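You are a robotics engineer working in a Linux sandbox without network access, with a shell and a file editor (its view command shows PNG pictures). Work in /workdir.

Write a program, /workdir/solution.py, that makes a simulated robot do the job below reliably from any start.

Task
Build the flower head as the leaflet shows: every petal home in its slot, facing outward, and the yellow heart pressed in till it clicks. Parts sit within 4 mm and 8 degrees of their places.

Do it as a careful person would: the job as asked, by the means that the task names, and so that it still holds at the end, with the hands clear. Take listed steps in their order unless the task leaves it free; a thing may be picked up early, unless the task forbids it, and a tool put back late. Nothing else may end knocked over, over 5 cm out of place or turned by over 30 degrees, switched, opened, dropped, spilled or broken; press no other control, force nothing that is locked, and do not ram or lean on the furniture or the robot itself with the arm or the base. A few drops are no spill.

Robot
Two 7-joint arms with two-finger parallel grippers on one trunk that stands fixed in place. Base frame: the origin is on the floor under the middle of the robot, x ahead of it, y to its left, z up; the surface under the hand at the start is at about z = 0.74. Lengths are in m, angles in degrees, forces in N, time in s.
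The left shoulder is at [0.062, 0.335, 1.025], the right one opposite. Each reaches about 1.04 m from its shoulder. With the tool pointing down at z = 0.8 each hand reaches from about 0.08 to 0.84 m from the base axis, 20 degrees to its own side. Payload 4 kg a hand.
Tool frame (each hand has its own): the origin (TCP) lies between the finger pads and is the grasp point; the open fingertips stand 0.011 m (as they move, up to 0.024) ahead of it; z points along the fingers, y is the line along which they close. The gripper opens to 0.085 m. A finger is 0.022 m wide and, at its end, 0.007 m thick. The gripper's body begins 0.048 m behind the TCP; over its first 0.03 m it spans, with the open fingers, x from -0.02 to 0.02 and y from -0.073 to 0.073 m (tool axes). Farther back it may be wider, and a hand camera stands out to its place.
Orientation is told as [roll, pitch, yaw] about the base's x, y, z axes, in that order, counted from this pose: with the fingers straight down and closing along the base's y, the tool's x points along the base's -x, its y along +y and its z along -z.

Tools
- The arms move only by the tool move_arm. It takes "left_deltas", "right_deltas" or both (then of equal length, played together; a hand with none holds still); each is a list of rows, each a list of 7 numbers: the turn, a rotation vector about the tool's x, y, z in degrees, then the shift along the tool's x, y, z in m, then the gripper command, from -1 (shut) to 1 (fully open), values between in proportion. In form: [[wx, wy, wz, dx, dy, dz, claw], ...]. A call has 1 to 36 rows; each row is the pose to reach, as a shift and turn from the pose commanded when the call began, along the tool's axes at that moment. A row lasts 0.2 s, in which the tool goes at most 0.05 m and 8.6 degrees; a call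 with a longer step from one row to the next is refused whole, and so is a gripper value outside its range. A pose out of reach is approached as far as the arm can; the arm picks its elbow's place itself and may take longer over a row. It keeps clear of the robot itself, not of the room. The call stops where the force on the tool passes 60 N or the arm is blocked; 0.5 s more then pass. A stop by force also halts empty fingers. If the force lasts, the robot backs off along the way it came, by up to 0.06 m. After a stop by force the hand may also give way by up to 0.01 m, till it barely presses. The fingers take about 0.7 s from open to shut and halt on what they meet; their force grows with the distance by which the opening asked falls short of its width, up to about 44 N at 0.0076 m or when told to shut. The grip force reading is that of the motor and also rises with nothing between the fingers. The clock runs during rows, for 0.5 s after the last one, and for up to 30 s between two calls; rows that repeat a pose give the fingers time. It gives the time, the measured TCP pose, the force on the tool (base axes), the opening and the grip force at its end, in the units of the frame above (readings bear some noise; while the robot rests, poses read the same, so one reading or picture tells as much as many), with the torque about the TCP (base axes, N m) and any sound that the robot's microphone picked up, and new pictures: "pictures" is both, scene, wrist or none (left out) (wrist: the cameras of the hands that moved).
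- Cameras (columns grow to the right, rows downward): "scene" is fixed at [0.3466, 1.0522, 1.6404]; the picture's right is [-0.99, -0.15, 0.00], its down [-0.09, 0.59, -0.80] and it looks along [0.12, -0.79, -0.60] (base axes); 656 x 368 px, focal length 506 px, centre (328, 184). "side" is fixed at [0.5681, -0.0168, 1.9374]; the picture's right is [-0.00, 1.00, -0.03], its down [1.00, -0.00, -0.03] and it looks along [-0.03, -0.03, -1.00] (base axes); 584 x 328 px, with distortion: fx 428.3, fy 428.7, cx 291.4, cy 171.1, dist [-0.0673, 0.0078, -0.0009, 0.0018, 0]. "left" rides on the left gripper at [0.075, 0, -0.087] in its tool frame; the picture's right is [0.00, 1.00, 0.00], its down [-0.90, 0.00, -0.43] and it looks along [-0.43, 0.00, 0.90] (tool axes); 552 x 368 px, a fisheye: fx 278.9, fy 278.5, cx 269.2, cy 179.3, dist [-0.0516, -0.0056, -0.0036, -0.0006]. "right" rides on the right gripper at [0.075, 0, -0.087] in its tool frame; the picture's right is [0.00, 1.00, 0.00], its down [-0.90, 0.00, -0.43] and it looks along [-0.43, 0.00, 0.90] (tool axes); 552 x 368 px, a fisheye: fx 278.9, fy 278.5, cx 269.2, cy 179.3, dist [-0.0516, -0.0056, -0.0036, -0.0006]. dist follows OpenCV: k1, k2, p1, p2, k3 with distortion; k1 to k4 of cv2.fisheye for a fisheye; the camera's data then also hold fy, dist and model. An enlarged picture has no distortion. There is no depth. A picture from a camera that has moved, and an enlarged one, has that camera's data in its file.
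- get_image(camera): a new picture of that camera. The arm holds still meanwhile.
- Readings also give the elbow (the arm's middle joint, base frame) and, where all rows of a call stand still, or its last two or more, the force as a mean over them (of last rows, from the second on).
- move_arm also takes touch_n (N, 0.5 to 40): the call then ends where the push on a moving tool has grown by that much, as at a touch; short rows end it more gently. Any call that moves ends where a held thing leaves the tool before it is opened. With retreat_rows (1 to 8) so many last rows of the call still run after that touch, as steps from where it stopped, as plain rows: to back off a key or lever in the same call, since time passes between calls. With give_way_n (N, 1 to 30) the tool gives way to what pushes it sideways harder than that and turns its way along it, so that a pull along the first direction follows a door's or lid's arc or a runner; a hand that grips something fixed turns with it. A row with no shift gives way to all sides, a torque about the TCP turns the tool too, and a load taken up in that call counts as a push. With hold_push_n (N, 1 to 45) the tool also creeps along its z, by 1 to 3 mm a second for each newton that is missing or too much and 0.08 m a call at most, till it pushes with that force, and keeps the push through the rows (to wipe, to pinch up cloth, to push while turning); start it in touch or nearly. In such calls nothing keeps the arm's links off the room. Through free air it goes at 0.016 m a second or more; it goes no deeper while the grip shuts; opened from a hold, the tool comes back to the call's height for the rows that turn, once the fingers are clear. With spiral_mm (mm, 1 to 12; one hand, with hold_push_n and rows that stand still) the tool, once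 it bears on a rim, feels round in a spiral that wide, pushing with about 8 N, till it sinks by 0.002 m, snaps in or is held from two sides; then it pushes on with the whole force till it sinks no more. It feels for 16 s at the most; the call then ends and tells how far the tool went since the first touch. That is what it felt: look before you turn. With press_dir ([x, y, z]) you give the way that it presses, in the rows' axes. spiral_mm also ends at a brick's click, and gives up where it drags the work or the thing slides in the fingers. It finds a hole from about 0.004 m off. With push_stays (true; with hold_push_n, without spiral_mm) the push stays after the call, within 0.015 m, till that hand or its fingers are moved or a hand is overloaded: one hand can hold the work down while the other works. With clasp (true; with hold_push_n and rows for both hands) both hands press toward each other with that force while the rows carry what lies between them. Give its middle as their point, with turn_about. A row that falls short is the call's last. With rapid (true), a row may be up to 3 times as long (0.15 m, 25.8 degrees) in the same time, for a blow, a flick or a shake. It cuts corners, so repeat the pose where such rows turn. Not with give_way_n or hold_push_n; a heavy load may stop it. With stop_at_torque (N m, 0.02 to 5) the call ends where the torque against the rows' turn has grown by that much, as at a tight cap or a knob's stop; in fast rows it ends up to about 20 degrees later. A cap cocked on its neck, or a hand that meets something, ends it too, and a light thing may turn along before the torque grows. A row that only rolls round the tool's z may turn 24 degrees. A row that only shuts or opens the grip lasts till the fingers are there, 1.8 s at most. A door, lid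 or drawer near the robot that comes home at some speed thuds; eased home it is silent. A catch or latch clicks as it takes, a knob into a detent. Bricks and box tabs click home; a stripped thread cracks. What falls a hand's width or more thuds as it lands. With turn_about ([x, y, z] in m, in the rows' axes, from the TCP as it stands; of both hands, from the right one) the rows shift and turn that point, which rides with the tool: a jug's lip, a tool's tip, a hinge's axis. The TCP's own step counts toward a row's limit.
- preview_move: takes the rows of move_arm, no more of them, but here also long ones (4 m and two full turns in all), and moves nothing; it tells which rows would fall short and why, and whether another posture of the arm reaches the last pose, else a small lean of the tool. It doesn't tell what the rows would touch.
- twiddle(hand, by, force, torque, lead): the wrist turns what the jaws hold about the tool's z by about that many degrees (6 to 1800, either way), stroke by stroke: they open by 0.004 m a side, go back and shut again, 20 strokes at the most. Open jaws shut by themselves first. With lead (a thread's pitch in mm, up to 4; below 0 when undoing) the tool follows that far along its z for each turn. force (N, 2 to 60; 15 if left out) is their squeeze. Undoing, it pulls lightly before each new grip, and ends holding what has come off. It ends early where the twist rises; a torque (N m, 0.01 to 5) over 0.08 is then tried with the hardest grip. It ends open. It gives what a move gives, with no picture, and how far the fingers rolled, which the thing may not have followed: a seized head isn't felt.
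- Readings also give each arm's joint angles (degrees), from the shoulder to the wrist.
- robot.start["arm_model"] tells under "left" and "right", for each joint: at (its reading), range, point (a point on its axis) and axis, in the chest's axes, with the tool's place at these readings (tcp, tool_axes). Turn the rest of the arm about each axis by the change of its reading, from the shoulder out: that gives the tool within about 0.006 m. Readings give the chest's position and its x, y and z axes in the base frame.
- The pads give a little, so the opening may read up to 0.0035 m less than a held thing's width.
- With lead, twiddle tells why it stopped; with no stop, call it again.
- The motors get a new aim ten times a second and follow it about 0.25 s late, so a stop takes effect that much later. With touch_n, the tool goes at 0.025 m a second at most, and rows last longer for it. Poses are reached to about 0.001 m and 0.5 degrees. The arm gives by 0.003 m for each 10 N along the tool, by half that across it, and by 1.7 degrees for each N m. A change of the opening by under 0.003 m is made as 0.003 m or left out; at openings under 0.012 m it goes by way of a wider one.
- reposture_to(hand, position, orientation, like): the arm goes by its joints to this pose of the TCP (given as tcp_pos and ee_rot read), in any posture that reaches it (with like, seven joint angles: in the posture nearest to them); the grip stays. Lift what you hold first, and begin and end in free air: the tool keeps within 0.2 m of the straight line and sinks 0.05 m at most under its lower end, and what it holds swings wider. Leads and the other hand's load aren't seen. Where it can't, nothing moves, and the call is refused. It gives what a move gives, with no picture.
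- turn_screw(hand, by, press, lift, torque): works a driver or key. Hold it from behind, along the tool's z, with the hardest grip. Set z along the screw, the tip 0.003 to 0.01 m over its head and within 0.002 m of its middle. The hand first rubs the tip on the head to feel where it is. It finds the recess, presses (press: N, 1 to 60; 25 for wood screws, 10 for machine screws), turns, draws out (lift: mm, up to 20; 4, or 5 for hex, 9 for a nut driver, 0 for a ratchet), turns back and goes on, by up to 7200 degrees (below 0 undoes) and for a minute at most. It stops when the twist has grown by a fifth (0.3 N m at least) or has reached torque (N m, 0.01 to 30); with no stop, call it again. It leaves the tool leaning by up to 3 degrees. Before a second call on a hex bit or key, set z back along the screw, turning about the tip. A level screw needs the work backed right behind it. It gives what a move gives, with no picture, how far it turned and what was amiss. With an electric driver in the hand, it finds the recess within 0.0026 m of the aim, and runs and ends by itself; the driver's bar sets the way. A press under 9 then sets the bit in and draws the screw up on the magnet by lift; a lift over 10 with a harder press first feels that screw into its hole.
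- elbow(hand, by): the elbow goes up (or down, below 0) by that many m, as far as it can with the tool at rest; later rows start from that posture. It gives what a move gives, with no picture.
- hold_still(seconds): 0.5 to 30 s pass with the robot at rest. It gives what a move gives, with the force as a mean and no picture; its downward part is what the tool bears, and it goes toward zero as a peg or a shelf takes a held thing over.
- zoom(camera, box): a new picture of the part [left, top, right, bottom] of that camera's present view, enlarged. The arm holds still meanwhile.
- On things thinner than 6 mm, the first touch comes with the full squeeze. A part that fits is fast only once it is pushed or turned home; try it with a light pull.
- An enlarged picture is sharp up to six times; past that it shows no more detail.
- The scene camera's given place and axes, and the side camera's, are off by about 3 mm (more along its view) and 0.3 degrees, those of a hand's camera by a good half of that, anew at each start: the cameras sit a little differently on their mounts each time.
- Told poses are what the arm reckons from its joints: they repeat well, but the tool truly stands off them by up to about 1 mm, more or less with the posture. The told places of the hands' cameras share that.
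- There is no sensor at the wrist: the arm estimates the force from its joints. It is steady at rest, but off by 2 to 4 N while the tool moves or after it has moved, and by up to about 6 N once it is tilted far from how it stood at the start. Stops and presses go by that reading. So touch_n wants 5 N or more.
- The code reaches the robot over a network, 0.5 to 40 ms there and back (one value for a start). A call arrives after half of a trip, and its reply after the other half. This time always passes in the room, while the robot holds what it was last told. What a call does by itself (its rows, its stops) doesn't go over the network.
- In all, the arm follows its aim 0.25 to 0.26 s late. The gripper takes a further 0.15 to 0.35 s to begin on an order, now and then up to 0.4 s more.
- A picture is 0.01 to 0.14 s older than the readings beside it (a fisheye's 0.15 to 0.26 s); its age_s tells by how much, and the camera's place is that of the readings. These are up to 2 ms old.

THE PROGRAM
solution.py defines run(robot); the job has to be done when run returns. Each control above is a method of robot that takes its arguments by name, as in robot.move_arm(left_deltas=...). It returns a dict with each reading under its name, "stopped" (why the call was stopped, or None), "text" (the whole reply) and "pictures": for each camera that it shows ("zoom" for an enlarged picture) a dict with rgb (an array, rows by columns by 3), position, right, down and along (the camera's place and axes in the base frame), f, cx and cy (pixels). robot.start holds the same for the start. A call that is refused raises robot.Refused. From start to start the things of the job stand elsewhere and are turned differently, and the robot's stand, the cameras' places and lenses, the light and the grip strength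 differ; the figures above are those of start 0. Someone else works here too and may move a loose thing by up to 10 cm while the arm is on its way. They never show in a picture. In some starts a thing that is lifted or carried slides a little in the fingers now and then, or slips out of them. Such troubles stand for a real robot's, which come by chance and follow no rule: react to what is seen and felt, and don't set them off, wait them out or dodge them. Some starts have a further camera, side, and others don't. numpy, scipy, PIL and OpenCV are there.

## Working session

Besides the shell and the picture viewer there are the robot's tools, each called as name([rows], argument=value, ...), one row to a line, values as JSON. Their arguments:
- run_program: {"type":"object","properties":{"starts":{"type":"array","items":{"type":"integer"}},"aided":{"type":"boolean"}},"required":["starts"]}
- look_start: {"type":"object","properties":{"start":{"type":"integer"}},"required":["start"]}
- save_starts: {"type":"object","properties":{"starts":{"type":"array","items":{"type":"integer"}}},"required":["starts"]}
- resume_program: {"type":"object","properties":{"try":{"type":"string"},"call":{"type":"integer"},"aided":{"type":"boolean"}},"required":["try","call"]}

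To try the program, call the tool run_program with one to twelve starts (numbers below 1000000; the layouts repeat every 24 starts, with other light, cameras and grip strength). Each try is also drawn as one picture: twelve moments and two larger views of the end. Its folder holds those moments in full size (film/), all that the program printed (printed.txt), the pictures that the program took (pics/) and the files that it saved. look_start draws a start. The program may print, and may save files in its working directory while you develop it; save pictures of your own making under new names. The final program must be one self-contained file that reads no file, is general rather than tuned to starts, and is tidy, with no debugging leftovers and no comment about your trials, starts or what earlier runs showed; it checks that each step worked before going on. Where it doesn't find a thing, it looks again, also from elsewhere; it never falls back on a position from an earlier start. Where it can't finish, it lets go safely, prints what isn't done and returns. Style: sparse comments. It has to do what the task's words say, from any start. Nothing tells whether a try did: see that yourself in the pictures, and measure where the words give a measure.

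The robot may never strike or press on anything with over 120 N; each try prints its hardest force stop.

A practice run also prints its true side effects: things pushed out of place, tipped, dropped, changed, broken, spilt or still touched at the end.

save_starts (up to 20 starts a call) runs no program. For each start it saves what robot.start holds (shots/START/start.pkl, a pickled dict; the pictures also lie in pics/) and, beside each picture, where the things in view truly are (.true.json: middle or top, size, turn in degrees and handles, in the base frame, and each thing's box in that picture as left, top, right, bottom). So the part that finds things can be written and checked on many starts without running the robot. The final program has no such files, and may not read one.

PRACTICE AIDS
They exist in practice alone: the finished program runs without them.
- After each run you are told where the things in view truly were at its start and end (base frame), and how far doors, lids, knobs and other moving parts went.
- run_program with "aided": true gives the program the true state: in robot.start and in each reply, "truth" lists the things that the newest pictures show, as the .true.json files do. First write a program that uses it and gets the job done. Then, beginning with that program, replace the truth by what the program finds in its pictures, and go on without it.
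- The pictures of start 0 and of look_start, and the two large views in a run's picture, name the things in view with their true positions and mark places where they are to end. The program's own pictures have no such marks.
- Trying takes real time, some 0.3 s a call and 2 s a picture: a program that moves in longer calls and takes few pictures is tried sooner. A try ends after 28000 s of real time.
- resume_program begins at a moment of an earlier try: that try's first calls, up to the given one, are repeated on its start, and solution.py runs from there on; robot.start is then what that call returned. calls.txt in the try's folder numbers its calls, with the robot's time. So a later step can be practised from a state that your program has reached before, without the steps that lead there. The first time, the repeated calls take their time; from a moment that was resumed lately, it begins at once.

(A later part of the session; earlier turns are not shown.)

run_program(starts=[3,5,8,10])

```text
start 3: the program ran to its end; ended at 1413 s after 688 calls; force stops 0; side effects: none; picture: runs/016_start3/film.png
truly, at the start (base frame, m): flower hub middle [0.594, 0.0, 0.792], turned 134.0 degrees; large flower petal middle [0.502, 0.409, 0.744], turned 171.0 degrees; large flower petal middle [0.66, 0.331, 0.774], turned -90.0 degrees; large flower petal middle [0.769, 0.379, 0.754], turned -149.0 degrees; large flower petal middle [0.547, 0.237, 0.774], turned -90.0 degrees; large flower petal middle [0.66, 0.237, 0.774], turned -90.0 degrees; large flower petal middle [0.773, 0.237, 0.774], turned -90.0 degrees; large flower petal middle [0.773, 0.143, 0.774], turned -90.0 degrees; medium flower petal middle [0.685, -0.26, 0.783], turned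 -90.0 degrees; medium flower petal middle [0.685, -0.349, 0.783], turned -90.0 degrees; medium flower petal middle [0.584, -0.548, 0.742], turned -96.0 degrees; medium flower petal middle [0.785, -0.26, 0.783], turned -90.0 degrees; medium flower petal middle [0.785, -0.349, 0.783], turned -90.0 degrees; medium flower petal middle [0.785, -0.438, 0.783], turned -90.0 degrees; small flower petal middle [0.598, -0.262, 0.79], turned -90.0 degrees; small flower petal middle [0.723, -0.495, 0.747], turned -32.0 degrees
truly, at the end (base frame, m): flower hub middle [0.587, -0.003, 0.792], turned 135.0 degrees; large flower petal middle [0.555, -0.095, 0.833], turned -110.0 degrees; large flower petal middle [0.495, -0.035, 0.833], turned -161.0 degrees; large flower petal middle [0.505, 0.049, 0.833], turned 148.0 degrees; large flower petal middle [0.656, 0.065, 0.833], turned 45.0 degrees; large flower petal middle [0.577, 0.093, 0.833], turned 96.0 degrees; large flower petal middle [0.638, -0.086, 0.833], turned -58.0 degrees; large flower petal middle [0.683, -0.015, 0.833], turned -7.0 degrees; medium flower petal middle [0.516, -0.022, 0.849], turned -165.0 degrees; medium flower petal middle [0.639, -0.055, 0.849], turned -45.0 degrees; medium flower petal middle [0.568, -0.074, 0.849], turned -105.0 degrees; medium flower petal middle [0.535, 0.049, 0.849], turned 135.0 degrees; medium flower petal middle [0.606, 0.068, 0.849], turned 75.0 degrees; medium flower petal middle [0.658, 0.015, 0.849], turned 15.0 degrees; small flower petal middle [0.628, -0.024, 0.861], turned -27.0 degrees; small flower petal middle [0.541, -0.01, 0.861], turned -171.0 degrees
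 True
[328] hover (0.3, 0.4) 0.97 97.0 [ 3.8  0.  -3.7 -0.   1.6  0.1]
[333] in [0.3 0.2 4.8] press [ 0.7  0.3 -0. ] 
[337] PICK right medium petal True block -10 0 12 [7.5 0.  1.5] 2.1 True
[352] hover (0.3, 0.4) 0.91 116.0 [ 0.3  0.1  0.3 -0.1 -0.2  0.1]
[357] in [0.1 0.4 4.9] press [ 0.2  0.9 -0.4] 
[361] PICK right medium petal True block -10 0 12 [7.5 0.  1.5] 2.1 True
[376] hover (0.3, 0.4) 0.86 61.0 [-0.8 -0.2  1.2  0.   0.7 -0. ]
[381] in [0.1 0.3 4.7] press [0.3 0.5 0.1] 
[385] PICK right medium petal True block -10 8 15 [9. 0. 0.] 3.5 True
[402] hover (0.3, 0.4) 0.89 144.0 [-0.7  0.1  0.2 -1.3  0.4  0.2]
[407] in [0.3 0.3 5.8] press [ 0.6  0.4 -0.3] 
[411] PICK right medium petal True block 0 8 8 [7.5 0.  0. ] 3.8 True
[428] hover (0.3, 0.4) 0.94 116.0 [-0.8 -0.1  0.7 -0.6  0.7 -0.2]
[433] in [ 0.5 -0.2  5.1] press [ 0.6  0.2 -0.5] 
[437] PICK right medium petal True block 0 8 8 [7.5 0.  0. ] 4.4 True
[454] hover (0.3, 0.4) 0.95 119.0 [-1.3 -0.   1.  -1.3  0.7 -0.7]
[459] in [-0.1  0.3  4.2] press [0.4 0.4 0.3] 
[474]     (0, 0) 3 0.79 [ 0.  -0.1 -0.3  0.1 -0.2  0.2]
[474] PICK right small petal False block 10 0 31 [6. 0. 3.] 3.0 True
[491] hover (0.3, 0.4) 0.96 123.0 [ 0.5  0.2  0.8  0.3 -0.1  0.3]
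[496] in [0.7 0.9 4.6] press [0.7 0.9 0.1] 
[500] PICK right small petal False block 0 0 62 [7.5 0.  4.5] 2.3 True
[516] hover (0.3, 0.4) 1.0 37.0 [ 0.8 -0.   0.3 -0.1 -0.2 -0.2]
[521] in [0.2 0.2 4.2] press [0.5 0.7 0.3] 
[525] PICK right small petal True block 0 0 3 [7.5 0.  4.5] 2.1 True
[542] hover (0.3, 0.4) 1.0 28.0 [-0.5 -0.   0.1  0.  -1.3  0. ]
[547] in [0.2 0.1 5.2] press [0.5 0.1 0. ] 
[551] PICK left small petal False block 10 8 58 [6. 0. 3.] 6.4 True
[571] hover (0.3, 0.4) 0.97 30.0 [ 0.1 -0.  -0.1 -0.   0.3  0. ]
[576] in [0.3 0.4 5.3] press [ 0.2  0.5 -0.2] 
[580] PICK right small petal False block 75 0 7 [0.  0.  1.5] 5.0 False
[608] laid [ 1.8 -0.2  0.1  0.5 -2.2  0.2]
[608] PICK right small petal False block 0 0 62 [7.5 0.  4.5] 3.5 True
[627] hover (0.3, 0.4) 1.0 75.0 [ 1.2  0.  -0.2 -0.1  0.   0.1]
[632] in [0.2 1.2 6. ] press [-0.1  1.   0.3] 
[647] PICK left heart False head 30 0 50 [-1.5  0.  -3. ] 2.3 True
[666] hover (0.3, 0.4) 0.91 174.0 [-0.2 -0.2 -0.9 -0.5  0.2  0.4]
[670] heart in [0.1 0.1 4.6] 888.1699679885111
[671] press 17 888.1 snap True
[675]     (3, 0) 1 0.67 [   0.2    0.4   -0.1    0.5    0.3 -106.4]
[686]     (3, 0) 3 0.63 [-0.  -0.8  0.8 -1.2  1.1 94. ]
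[686] The flower head is built.
cpu 69 calls 688 refused 3

start 5: the program ran to its end; ended at 1357 s after 627 calls; force stops 0; side effects: none; picture: runs/016_start5/film.png
truly, at the start (base frame, m): flower hub middle [0.482, 0.039, 0.792], turned -17.0 degrees; large flower petal middle [0.389, 0.379, 0.774], turned -91.0 degrees; large flower petal middle [0.502, 0.377, 0.774], turned -91.0 degrees; large flower petal middle [0.69, 0.406, 0.744], turned -61.0 degrees; large flower petal middle [0.387, 0.285, 0.774], turned -91.0 degrees; large flower petal middle [0.5, 0.283, 0.774], turned -91.0 degrees; large flower petal middle [0.613, 0.282, 0.774], turned -91.0 degrees; large flower petal middle [0.612, 0.188, 0.774], turned -91.0 degrees; medium flower petal middle [0.517, -0.214, 0.783], turned -91.0 degrees; medium flower petal middle [0.516, -0.303, 0.783], turned -91.0 degrees; medium flower petal middle [0.515, -0.392, 0.783], turned -91.0 degrees; medium flower petal middle [0.617, -0.216, 0.783], turned -91.0 degrees; medium flower petal middle [0.616, -0.305, 0.783], turned -91.0 degrees; medium flower petal middle [0.615, -0.394, 0.783], turned -91.0 degrees; small flower petal middle [0.347, -0.093, 0.749], turned -177.0 degrees; small flower petal middle [0.409, -0.485, 0.747], turned -95.0 degrees
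truly, at the end (base frame, m): flower hub middle [0.479, 0.035, 0.792], turned -17.0 degrees; large flower petal middle [0.576, 0.027, 0.833], turned -5.0 degrees; large flower petal middle [0.395, 0.084, 0.833], turned 150.0 degrees; large flower petal middle [0.388, 0.0, 0.833], turned -159.0 degrees; large flower petal middle [0.545, 0.106, 0.833], turned 47.0 degrees; large flower petal middle [0.465, 0.131, 0.833], turned 98.0 degrees; large flower petal middle [0.45, -0.058, 0.833], turned -107.0 degrees; large flower petal middle [0.533, -0.045, 0.833], turned -56.0 degrees; medium flower petal middle [0.549, 0.013, 0.849], turned -17.0 degrees; medium flower petal middle [0.495, -0.037, 0.849], turned -77.0 degrees; medium flower petal middle [0.425, -0.015, 0.849], turned -137.0 degrees; medium flower petal middle [0.409, 0.057, 0.849], turned 163.0 degrees; medium flower petal middle [0.463, 0.107, 0.849], turned 103.0 degrees; medium flower petal middle [0.533, 0.085, 0.849], turned 43.0 degrees; small flower petal middle [0.464, 0.079, 0.861], turned 109.0 degrees; small flower petal middle [0.433, 0.034, 0.861], turned -179.0 degrees
.93 103.0 [ 1.   0.   0.9 -0.4  0.3  0.4]
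[299] in [ 0.2 -0.4  5.2] press [ 0.  -0.3 -0.2] 
[303] PICK right medium petal True block -10 0 12 [7.5 0.  1.5] 2.1 True
[318] hover (0.3, 0.4) 0.98 64.0 [ 0.2  0.   0.3 -0.1  0.7  0.1]
[323] in [-0.   0.   5.1] press [ 0.2 -0.3 -0.6] 
[327] PICK right medium petal True block -10 0 12 [7.5 0.  1.5] 2.1 True
[344] hover (0.3, 0.4) 0.95 78.0 [-0.3  0.1  1.7 -0.3  0.   0.1]
[349] in [-0.1  0.3  4.9] press [0.1 0.6 0. ] 
[353] PICK right medium petal True block -10 0 12 [7.5 0.  1.5] 2.1 True
[368] hover (0.3, 0.4) 0.95 118.0 [-0.1  0.   0.1  0.7  0.1 -0.1]
[373] in [-0.1 -0.2  5.1] press [-0.1  0.2 -0.5] 
[377] PICK right medium petal True block -10 0 12 [7.5 0.  1.5] 2.1 True
[394] hover (0.3, 0.4) 0.89 130.0 [ 0.8 -0.   0.9 -0.2  0.1  0.4]
[399] in [0.3 0.2 6.2] press [-0.3 -0.3 -0.7] 
[403] PICK right medium petal True block 0 0 2 [7.5 0.  0. ] 2.9 True
[420] hover (0.3, 0.4) 0.97 101.0 [ 0.9 -0.   0.9 -0.4  0.2  0. ]
[425] in [ 0.1 -0.1  4.9] press [ 0.3 -0.1 -0.1] 
[440]     (0, 3) 3 0.76 [-0.2 -0.2  0.3  0.2  0.2  0.2]
[440] PICK right small petal False block 10 0 58 [6. 0. 3.] 3.2 True
[457] hover (0.3, 0.4) 0.91 116.0 [ 0.2 -0.   1.1 -0.1  0.4  0.3]
[462] in [-0.2  0.1  5.2] press [0.4 0.2 0.4] 
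[466] PICK right small petal True block 0 0 3 [7.5 0.  4.5] 1.0 True
[483] hover (0.3, 0.4) 0.98 47.0 [ 1.4  0.  -0.5 -0.3 -0.4 -0.2]
[488] in [ 0.4 -0.3  4.5] press [ 0.3 -0.4 -0.4] 
[492] PICK left small petal False block 10 8 56 [6. 0. 3.] 5.9 True
[512] hover (0.3, 0.4) 0.86 72.0 [ 1.6 -0.  -0.7 -0.  -0.8 -0.1]
[517] in [0.6 0.4 5.2] press [ 0.8  0.6 -0.5] 
[521] PICK right small petal False block 10 0 7 [ 6.   0.  -1.5] 6.3 True
[540] hover (0.3, 0.4) 0.79 73.0 [-0.7  0.   0.5 -0.3  2.6 -0. ]
[545] in [0.2 0.1 4.7] press [-0.   0.6 -0.3] 
[549] PICK right small petal False block 10 0 42 [9. 0. 3.] 4.2 True
[565] hover (0.3, 0.4) 0.96 81.0 [ 1.4 -0.  -0.9 -0.  -0.1 -0.1]
[570] in [0.5 0.2 5.6] press [ 0.7  0.4 -0.4] 
[585]     (0, 3) 3 0.79 [-0.6  0.6  0.   0.3 -0.7 -0.4]
[585] PICK right heart False head 20 0 61 [ 0.   0.  -1.5] 1.7 True
[604] hover (0.3, 0.4) 0.93 170.0 [ 1.5 -0.5  0.9 -0.   0.2 -3.8]
[608] heart in [-0.2  0.4  5.1] 885.7244226264747
[609] press 17 886.4999999999999  True
[610] press 25 885.1999999999999 snap True
[614]     (3, 0) 1 0.68 [ 0.3  0.3  0.8 -0.1  0.2 77.1]
[625]     (3, 0) 3 0.56 [  -0.1    0.     0.4    0.2    0.2 -123.3]
[625] The flower head is built.
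cpu 98 calls 627 refused 1

start 8: the program ran to its end; ended at 1827 s after 863 calls; force stops 0; side effects: none; picture: runs/016_start8/film.png
truly, at the start (base frame, m): flower hub middle [0.522, -0.005, 0.792], turned -15.0 degrees; large flower petal middle [0.497, 0.436, 0.774], turned -90.0 degrees; large flower petal middle [0.61, 0.436, 0.774], turned -90.0 degrees; large flower petal middle [0.723, 0.435, 0.774], turned -90.0 degrees; large flower petal middle [0.496, 0.342, 0.774], turned -90.0 degrees; large flower petal middle [0.609, 0.342, 0.774], turned -90.0 degrees; large flower petal middle [0.722, 0.341, 0.774], turned -90.0 degrees; large flower petal middle [0.721, 0.247, 0.774], turned -90.0 degrees; medium flower petal middle [0.631, -0.156, 0.783], turned -90.0 degrees; medium flower petal middle [0.63, -0.245, 0.783], turned -90.0 degrees; medium flower petal middle [0.63, -0.334, 0.783], turned -90.0 degrees; medium flower petal middle [0.731, -0.157, 0.783], turned -90.0 degrees; medium flower petal middle [0.73, -0.246, 0.783], turned -90.0 degrees; medium flower petal middle [0.778, -0.359, 0.743], turned 63.0 degrees; small flower petal middle [0.544, -0.157, 0.79], turned -90.0 degrees; small flower petal middle [0.543, -0.237, 0.79], turned -90.0 degrees
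truly, at the end (base frame, m): flower hub middle [0.522, -0.004, 0.792], turned -16.0 degrees; large flower petal middle [0.505, 0.091, 0.833], turned 100.0 degrees; large flower petal middle [0.433, -0.043, 0.833], turned -157.0 degrees; large flower petal middle [0.619, -0.009, 0.833], turned -3.0 degrees; large flower petal middle [0.586, 0.068, 0.833], turned 49.0 degrees; large flower petal middle [0.437, 0.042, 0.833], turned 151.0 degrees; large flower petal middle [0.496, -0.098, 0.833], turned -106.0 degrees; large flower petal middle [0.579, -0.083, 0.833], turned -54.0 degrees; medium flower petal middle [0.54, -0.076, 0.849], turned -76.0 degrees; medium flower petal middle [0.593, -0.024, 0.849], turned -16.0 degrees; medium flower petal middle [0.469, -0.056, 0.849], turned -136.0 degrees; medium flower petal middle [0.451, 0.015, 0.849], turned 164.0 degrees; medium flower petal middle [0.504, 0.067, 0.849], turned 104.0 degrees; medium flower petal middle [0.574, 0.047, 0.849], turned 44.0 degrees; small flower petal middle [0.506, 0.039, 0.861], turned 110.0 degrees; small flower petal middle [0.561, -0.03, 0.861], turned -34.0 degrees
10] in [-0.5  0.4  5.8] press [-0.   1.1 -0.3] 
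[414] PICK right medium petal True block -10 0 12 [7.5 0.  1.5] 2.2 True
[432] hover (0.3, 0.4) 0.82 79.0 [-0.   0.  -0.6 -0.5  0.2  0.5]
[437] in [0.2 0.4 4.7] press [ 0.2  1.  -0.5] 
[441] PICK right medium petal True block -10 0 12 [7.5 0.  1.5] 2.1 True
[456] hover (0.3, 0.4) 0.92 126.0 [ 1.2  0.1  0.4 -0.3  0.2  0. ]
[461] in [ 0.7 -0.1  5.8] press [ 0.5  0.  -0.4] 
[465] PICK right medium petal False block 45 28 20 [ 1.5  0.  -1.5] 16.6 False
[489] laid [ 6.5 -0.3  6.7 -0.2  0.1  0.6]
[489] PICK left medium petal False block 0 0 47 [7.5 0.  0. ] 3.6 True
[508] hover (0.3, 0.4) 0.92 97.0 [ 0.7 -0.1 -0.3 -0.2  0.3 -0.2]
[513] in [0.2 0.9 5.4] press [ 0.3  0.6 -0.5] 
[528] PICK left small petal False block 0 0 62 [7.5 0.  4.5] 2.8 True
[545] hover (0.3, 0.4) 1.0 53.0 [ 0.2 -0.   1.3  0.6  0.   0.2]
[550] in [ 0.4 -0.1  5.5] press [ 0.4 -0.4  4.7] 
[556] hover (0.3, 0.4) 0.86 39.0 [-1.3 -0.  -4.7 -0.1  1.9  0. ]
[561] in [ 0.6 -1.   4.5] press [ 0.7 -0.8  0.1] 
[565] PICK right small petal True block 0 0 3 [7.5 0.  1.5] 3.4 True
[584] hover (0.3, 0.4) 0.91 53.0 [-0.3  0.  -0.7 -0.1  0.9 -0.2]
[589] in [0.5 0.2 4.9] press [ 0.3  0.8 -0.7] 
[593] PICK right small petal True block 0 0 3 [ 7.5  0.  -1.5] 3.2 True
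[612] hover (0.3, 0.4) 0.91 76.0 [ 0.1  0.  -4.9 -0.2  1.8  0. ]
[617] in [ 0.3 -0.2  5.7] press [ 0.4  0.3 -0.3] 
[621] PICK left small petal False block 10 0 46 [7.5 0.  1.5] 5.2 True
[640] hover (0.3, 0.4) 0.93 101.0 [-0.1  0.   1.  -0.2  0.3 -0.4]
[645] in [ 0.1 -0.3  6.2] press [ 0.4 -0.1 -0.3] 
[649] Setback: no small petal to take.
[689] found Counter({3: 1, 2: 1}) [(3, [515.0, 214.0, 770.0]), (2, [456.0, -321.0, 776.0])]
[689] PICK right small petal False rims -30 0 61 [ 0.  0. -3.] 21.4 False
[699] Setback: the small petal wasn't gripped.
[741] found Counter({3: 1, 2: 1}) [(3, [515.0, 213.0, 770.0]), (2, [405.0, -255.0, 767.0])]
[741] Setback: no small petal to take.
[781] found Counter({3: 1, 2: 1}) [(3, [515.0, 213.0, 771.0]), (2, [405.0, -255.0, 769.0])]
[781] Setback: no small petal to take.
[821] found Counter({3: 1, 2: 1}) [(3, [515.0, 214.0, 771.0]), (2, [405.0, -255.0, 770.0])]
[821] Setback: no small petal to take.
[861] found Counter({3: 1, 2: 1}) [(3, [515.0, 214.0, 770.0]), (2, [405.0, -255.0, 768.0])]
[861] Not finished: no small petal that can be taken is in sight. Seats still empty: {'large petal': 0, 'medium petal': 0, 'small petal': 1, 'heart': 1}.
cpu 449 calls 863 refused 0

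start 10: the program ran to its end; ended at 1637 s after 743 calls; force stops 0; side effects: none; picture: runs/016_start10/film.png
truly, at the start (base frame, m): flower hub middle [0.63, 0.05, 0.792], turned -90.0 degrees; large flower petal middle [0.497, 0.431, 0.774], turned -90.0 degrees; large flower petal middle [0.61, 0.431, 0.774], turned -90.0 degrees; large flower petal middle [0.723, 0.431, 0.774], turned -90.0 degrees; large flower petal middle [0.497, 0.337, 0.774], turned -90.0 degrees; large flower petal middle [0.61, 0.337, 0.774], turned -90.0 degrees; large flower petal middle [0.723, 0.337, 0.774], turned -90.0 degrees; large flower petal middle [0.723, 0.243, 0.774], turned -90.0 degrees; medium flower petal middle [0.635, -0.161, 0.783], turned -90.0 degrees; medium flower petal middle [0.635, -0.25, 0.783], turned -90.0 degrees; medium flower petal middle [0.635, -0.339, 0.783], turned -90.0 degrees; medium flower petal middle [0.735, -0.161, 0.783], turned -90.0 degrees; medium flower petal middle [0.735, -0.25, 0.783], turned -90.0 degrees; medium flower petal middle [0.735, -0.339, 0.783], turned -90.0 degrees; small flower petal middle [0.631, 0.206, 0.751], turned 45.0 degrees; small flower petal middle [0.409, -0.248, 0.764], turned -99.0 degrees
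truly, at the end (base frame, m): flower hub middle [0.624, 0.044, 0.792], turned -90.0 degrees; large flower petal middle [0.563, -0.032, 0.833], turned -129.0 degrees; large flower petal middle [0.527, 0.045, 0.833], turned 180.0 degrees; large flower petal middle [0.711, 0.087, 0.833], turned 26.0 degrees; large flower petal middle [0.646, 0.139, 0.833], turned 77.0 degrees; large flower petal middle [0.563, 0.12, 0.833], turned 129.0 degrees; large flower petal middle [0.645, -0.05, 0.833], turned -77.0 degrees; large flower petal middle [0.711, 0.002, 0.833], turned -26.0 degrees; medium flower petal middle [0.624, -0.029, 0.849], turned -90.0 degrees; medium flower petal middle [0.56, 0.007, 0.849], turned -150.0 degrees; medium flower petal middle [0.56, 0.081, 0.849], turned 150.0 degrees; medium flower petal middle [0.624, 0.118, 0.849], turned 90.0 degrees; medium flower petal middle [0.688, 0.008, 0.849], turned -30.0 degrees; medium flower petal middle [0.687, 0.081, 0.849], turned 30.0 degrees; small flower petal middle [0.61, 0.088, 0.861], turned 108.0 degrees; small flower petal middle [0.661, 0.071, 0.861], turned 36.0 degrees
.4 -0.8 -0.5  0.5]
[353] in [0.4 0.3 4.9] press [0.8 0.6 0.1] 
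[357] PICK right medium petal True block -10 0 12 [7.5 0.  1.5] 2.1 True
[374] hover (0.3, 0.4) 0.93 126.0 [-0.5  0.1  0.8  0.4 -0.   0.9]
[379] in [ 0.3 -0.1  4.9] press [ 0.4 -0.2 -0.3] 
[383] PICK right medium petal True block 10 4 9 [ 6.   0.  -1.5] 6.3 True
[402] hover (0.3, 0.4) 0.91 133.0 [ 1.4 -0.2  0.5 -1.8 -0.4 -0.1]
[407] in [-0.4  0.7  4.6] press [ 0.4  1.1 -0.4] 
[411] PICK right medium petal True block 10 0 8 [ 6.   0.  -1.5] 5.7 True
[428] hover (0.3, 0.4) 0.88 82.0 [ 1.7  0.   0.6 -0.3 -0.4  0.1]
[433] in [ 0.6 -0.1  5.3] press [ 0.3 -0.1 -0.1] 
[437] PICK right medium petal True block 10 0 8 [ 6.   0.  -1.5] 5.7 True
[452] hover (0.3, 0.4) 0.95 111.0 [ 1.  -0.1  0.6 -0.2 -0.6  0.1]
[457] in [-0.  -0.2  4.9] press [ 0.3 -0.2 -0.3] 
[472] PICK right small petal False block 0 0 62 [7.5 0.  4.5] 2.6 True
[489] hover (0.3, 0.4) 0.94 103.0 [ 0.2 -0.   1.7 -0.2  0.5  0.2]
[494] in [0.3 0.5 4.6] press [0.3 0.5 0.4] 
[498] PICK right small petal False block 10 0 52 [6.  0.  1.5] 3.5 True
[513] hover (0.3, 0.4) 0.96 46.0 [ 2.   0.  -0.2  0.  -0.7  0. ]
[518] in [ 0.7 -1.2  5.4] press [ 1.  -0.9 -0.8] 
[522] PICK left small petal False block 0 0 62 [7.5 0.  6. ] 3.3 True
[541] hover (0.3, 0.4) 0.8 58.0 [ 0.7 -0.  -0.4 -0.2  0.4 -0.3]
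[546] in [0.6 0.1 4.7] press [ 0.3  0.4 -0.4] 
[550] PICK right small petal False block 90 0 5 [0. 0. 3.] 5.4 False
[580] laid [ 2.6 -0.7  0.6  0.2 -2.2  0.3]
[580] PICK right small petal False block 0 4 62 [7.5 0.  4.5] 4.5 True
[598] hover (0.3, 0.4) 0.77 49.0 [-0.1  0.   1.8 -0.2 -0.1 -0.3]
[603] in [0.1 1.  6.7] press [0.2 1.4 0.2] 
[607] PICK right small petal False rims -30 0 61 [ 0.  0. -3.] 19.9 False
[638] laid [ 2.8  0.6  1.9  1.1 -2.2 -0.1]
[638] PICK right small petal False block 10 0 52 [6. 0. 3.] 4.2 True
[653] hover (0.3, 0.4) 0.99 67.0 [ 1.8 -0.   1.7  0.3  0.2  0.3]
[658] in [0.4 0.2 6.9] press [0.7 0.5 0. ] 
[673] PICK left heart False head 75 0 5 [ 0.  0. -3.] 1.9 False
[701] laid [ 0.2  1.7  1.2 -1.4  0.2  0.2]
[701] PICK left heart False head 20 0 61 [ 0.   0.  -1.5] 1.8 True
[720] hover (0.3, 0.4) 0.98 161.0 [-0.2  0.2 -0.7 -0.1 -0.3 -2.1]
[724] heart in [ 0.3 -0.4  4.1] 886.8874665276178
[725] press 17 888.1999999999999  True
[726] press 25 886.7 snap True
[730]     (3, 0) 1 0.7 [  0.1   0.3   0.8  -0.1   0.2 120. ]
[741]     (3, 0) 3 0.51 [  0.    0.1   1.1   0.2   0.4 -75.5]
[741] The flower head is built.
cpu 160 calls 743 refused 1
```

```bash
cd /workdir; cat > brief.sh <<'EOF'
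#!/bin/sh
for r in "$@"; do echo "== $r"; grep -v -E "hover \(0.3, 0.4\) (0.9|1.0|0.8)|True block (-10|0) 0|in \[.*press \[[ -]*[01]\.[0-9 ]* [ -]*[01]\.[0-9 ]* [ -]*0\.[0-9 ]*\] $|False block (-10|0|10|20|30|40) 0 .* True|laid \[[ -]*[0-2]\.[0-9 ]* [ -]*[0-2]\.[0-9 ]* [ -]*[0-2]\." runs/$r/printed.txt | cut -c1-${W:-190}; done
EOF
chmod +x brief.sh; ./brief.sh $(cd runs; ls -d 016*)
```

```text
== 016_start10
[60] found Counter({0: 7, 1: 6, 2: 5, 3: 1}) [(3, [460.0, 189.0, 771.0]), (2, [505.0, -143.0, 760.0]), (2, [644.0, 220.0, 759.0]), (2, [484.0, -70.0, 758.0]), (2, [409.0, -267.0, 766.0]), (2
[60] PICK right small petal False block 75 0 26 [0. 0. 0.] 7.0 False
[90] PICK left small petal False block 75 0 13 [0.  0.  1.5] 5.8 False
[218] PICK left large petal True block 10 0 8 [ 0.  0. -3.] 3.4 True
[270] PICK left large petal True block 30 0 28 [-4.5  0.   0. ] 2.9 True
[383] PICK right medium petal True block 10 4 9 [ 6.   0.  -1.5] 6.3 True
[411] PICK right medium petal True block 10 0 8 [ 6.   0.  -1.5] 5.7 True
[437] PICK right medium petal True block 10 0 8 [ 6.   0.  -1.5] 5.7 True
[550] PICK right small petal False block 90 0 5 [0. 0. 3.] 5.4 False
[580] PICK right small petal False block 0 4 62 [7.5 0.  4.5] 4.5 True
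[598] hover (0.3, 0.4) 0.77 49.0 [-0.1  0.   1.8 -0.2 -0.1 -0.3]
[607] PICK right small petal False rims -30 0 61 [ 0.  0. -3.] 19.9 False
[673] PICK left heart False head 75 0 5 [ 0.  0. -3.] 1.9 False
[701] PICK left heart False head 20 0 61 [ 0.   0.  -1.5] 1.8 True
[724] heart in [ 0.3 -0.4  4.1] 886.8874665276178
[725] press 17 888.1999999999999  True
[726] press 25 886.7 snap True
[730]     (3, 0) 1 0.7 [  0.1   0.3   0.8  -0.1   0.2 120. ]
[741]     (3, 0) 3 0.51 [  0.    0.1   1.1   0.2   0.4 -75.5]
[741] The flower head is built.
cpu 160 calls 743 refused 1
== 016_start3
[60] found Counter({0: 7, 1: 6, 2: 5, 3: 1}) [(3, [648.0, 132.0, 771.0]), (0, [759.0, 374.0, 767.0]), (0, [488.0, 410.0, 754.0]), (1, [582.0, -567.0, 754.0]), (2, [525.0, -269.0, 773.0]), (2
[60] PICK left heart False head 75 0 5 [ 0.  0. -3.] 2.5 False
[88] laid [ 0.8  0.8  3.8  1.2 -0.2 -0.2]
[88] PICK right small petal False block 60 0 2 [-9.   0.   7.5] 5.0 False
[166] PICK left large petal True block 10 0 8 [ 1.5  0.  -3. ] 2.8 True
[240] PICK left large petal True block 10 4 9 [ 3.  0. -3.] 4.0 True
[266] PICK left large petal True block 30 4 28 [-4.5  0.  -1.5] 4.0 True
[385] PICK right medium petal True block -10 8 15 [9. 0. 0.] 3.5 True
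[411] PICK right medium petal True block 0 8 8 [7.5 0.  0. ] 3.8 True
[437] PICK right medium petal True block 0 8 8 [7.5 0.  0. ] 4.4 True
[474]     (0, 0) 3 0.79 [ 0.  -0.1 -0.3  0.1 -0.2  0.2]
[551] PICK left small petal False block 10 8 58 [6. 0. 3.] 6.4 True
[580] PICK right small petal False block 75 0 7 [0.  0.  1.5] 5.0 False
[647] PICK left heart False head 30 0 50 [-1.5  0.  -3. ] 2.3 True
[670] heart in [0.1 0.1 4.6] 888.1699679885111
[671] press 17 888.1 snap True
[675]     (3, 0) 1 0.67 [   0.2    0.4   -0.1    0.5    0.3 -106.4]
[686]     (3, 0) 3 0.63 [-0.  -0.8  0.8 -1.2  1.1 94. ]
[686] The flower head is built.
cpu 69 calls 688 refused 3
== 016_start5
[60] found Counter({0: 7, 1: 6, 2: 5, 3: 1}) [(3, [331.0, 157.0, 770.0]), (0, [696.0, 395.0, 754.0]), (2, [375.0, -219.0, 771.0]), (2, [329.0, -93.0, 756.0]), (2, [408.0, -503.0, 752.0]), (2
[60] PICK right heart False head 75 0 6 [ 0.  0. -3.] 2.6 False
[116]     (0, 6) 1 0.77 [-0.3  0.2  0.4  0.3 -0.   0.2]
[164]     (0, 2) 1 0.8 [ 0.1  0.2 -0.1  0.3  0.3  0.1]
[440]     (0, 3) 3 0.76 [-0.2 -0.2  0.3  0.2  0.2  0.2]
[492] PICK left small petal False block 10 8 56 [6. 0. 3.] 5.9 True
[540] hover (0.3, 0.4) 0.79 73.0 [-0.7  0.   0.5 -0.3  2.6 -0. ]
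[585]     (0, 3) 3 0.79 [-0.6  0.6  0.   0.3 -0.7 -0.4]
[585] PICK right heart False head 20 0 61 [ 0.   0.  -1.5] 1.7 True
[608] heart in [-0.2  0.4  5.1] 885.7244226264747
[609] press 17 886.4999999999999  True
[610] press 25 885.1999999999999 snap True
[614]     (3, 0) 1 0.68 [ 0.3  0.3  0.8 -0.1  0.2 77.1]
[625]     (3, 0) 3 0.56 [  -0.1    0.     0.4    0.2    0.2 -123.3]
[625] The flower head is built.
cpu 98 calls 627 refused 1
== 016_start8
[60] found Counter({0: 7, 1: 6, 2: 5, 3: 1}) [(3, [516.0, 214.0, 770.0]), (1, [790.0, -346.0, 753.0]), (2, [469.0, -363.0, 756.0]), (2, [470.0, -322.0, 776.0])]
[74] Setback: a part slipped out of the fingers.
[117] found Counter({0: 7, 1: 6, 2: 4, 3: 1}) [(3, [515.0, 214.0, 770.0]), (1, [631.0, -191.0, 792.0]), (1, [790.0, -346.0, 755.0]), (2, [469.0, -363.0, 756.0])]
[316] hover (0.3, 0.4) 0.76 117.0 [-0.9  0.1 -2.3  0.1  2.9  0.5]
[465] PICK right medium petal False block 45 28 20 [ 1.5  0.  -1.5] 16.6 False
[489] laid [ 6.5 -0.3  6.7 -0.2  0.1  0.6]
[550] in [ 0.4 -0.1  5.5] press [ 0.4 -0.4  4.7] 
[649] Setback: no small petal to take.
[689] found Counter({3: 1, 2: 1}) [(3, [515.0, 214.0, 770.0]), (2, [456.0, -321.0, 776.0])]
[689] PICK right small petal False rims -30 0 61 [ 0.  0. -3.] 21.4 False
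[699] Setback: the small petal wasn't gripped.
[741] found Counter({3: 1, 2: 1}) [(3, [515.0, 213.0, 770.0]), (2, [405.0, -255.0, 767.0])]
[741] Setback: no small petal to take.
[781] found Counter({3: 1, 2: 1}) [(3, [515.0, 213.0, 771.0]), (2, [405.0, -255.0, 769.0])]
[781] Setback: no small petal to take.
[821] found Counter({3: 1, 2: 1}) [(3, [515.0, 214.0, 771.0]), (2, [405.0, -255.0, 770.0])]
[821] Setback: no small petal to take.
[861] found Counter({3: 1, 2: 1}) [(3, [515.0, 214.0, 770.0]), (2, [405.0, -255.0, 768.0])]
[861] Not finished: no small petal that can be taken is in sight. Seats still empty: {'large petal': 0, 'medium petal': 0, 'small petal': 1, 'heart': 1}.
cpu 449 calls 863 refused 0
```

```bash
cd /workdir; ls; wc -l src/*; cat build.sh
```

```text
__pycache__
big_tri.npy
brief.sh
build.sh
cal0.npy
core.py
dev.py
devtail.py
diag.py
e1.py
e2.py
e3.py
edit.py
fitheart.py
fithub.py
fithub2.py
fitpet.py
fitpet2.py
grip0.py
kin0.py
lib0.py
med_tri.npy
model_big.pkl
model_med.pkl
model_sm.pkl
mont.py
pics
pics.py
runs
shots
showlog.py
showsurvey.py
sm_tri.npy
solution.py
src
start0
t1.py
t10.py
t11.py
t12.py
t13.py
t14.py
t15.py
t16.py
t17.py
t18.py
t19.py
t2.py
t20.py
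t3.py
t4.py
t5.py
t6.py
t7.py
t8.py
t9.py
tr.py
tri.py
v
vis0.py
  287 src/a_shapes.py
  270 src/b_vision.py
  400 src/c_world.py
  166 src/d_arms.py
  326 src/e_plans.py
  166 src/f_rig.py
  411 src/g_job.py
 2026 total
#!/bin/sh
cd /workdir && cat src/*.py > core.py && if [ "$1" = final ]; then cp core.py solution.py; else cat core.py devtail.py > solution.py; fi
python3 -m py_compile solution.py
```

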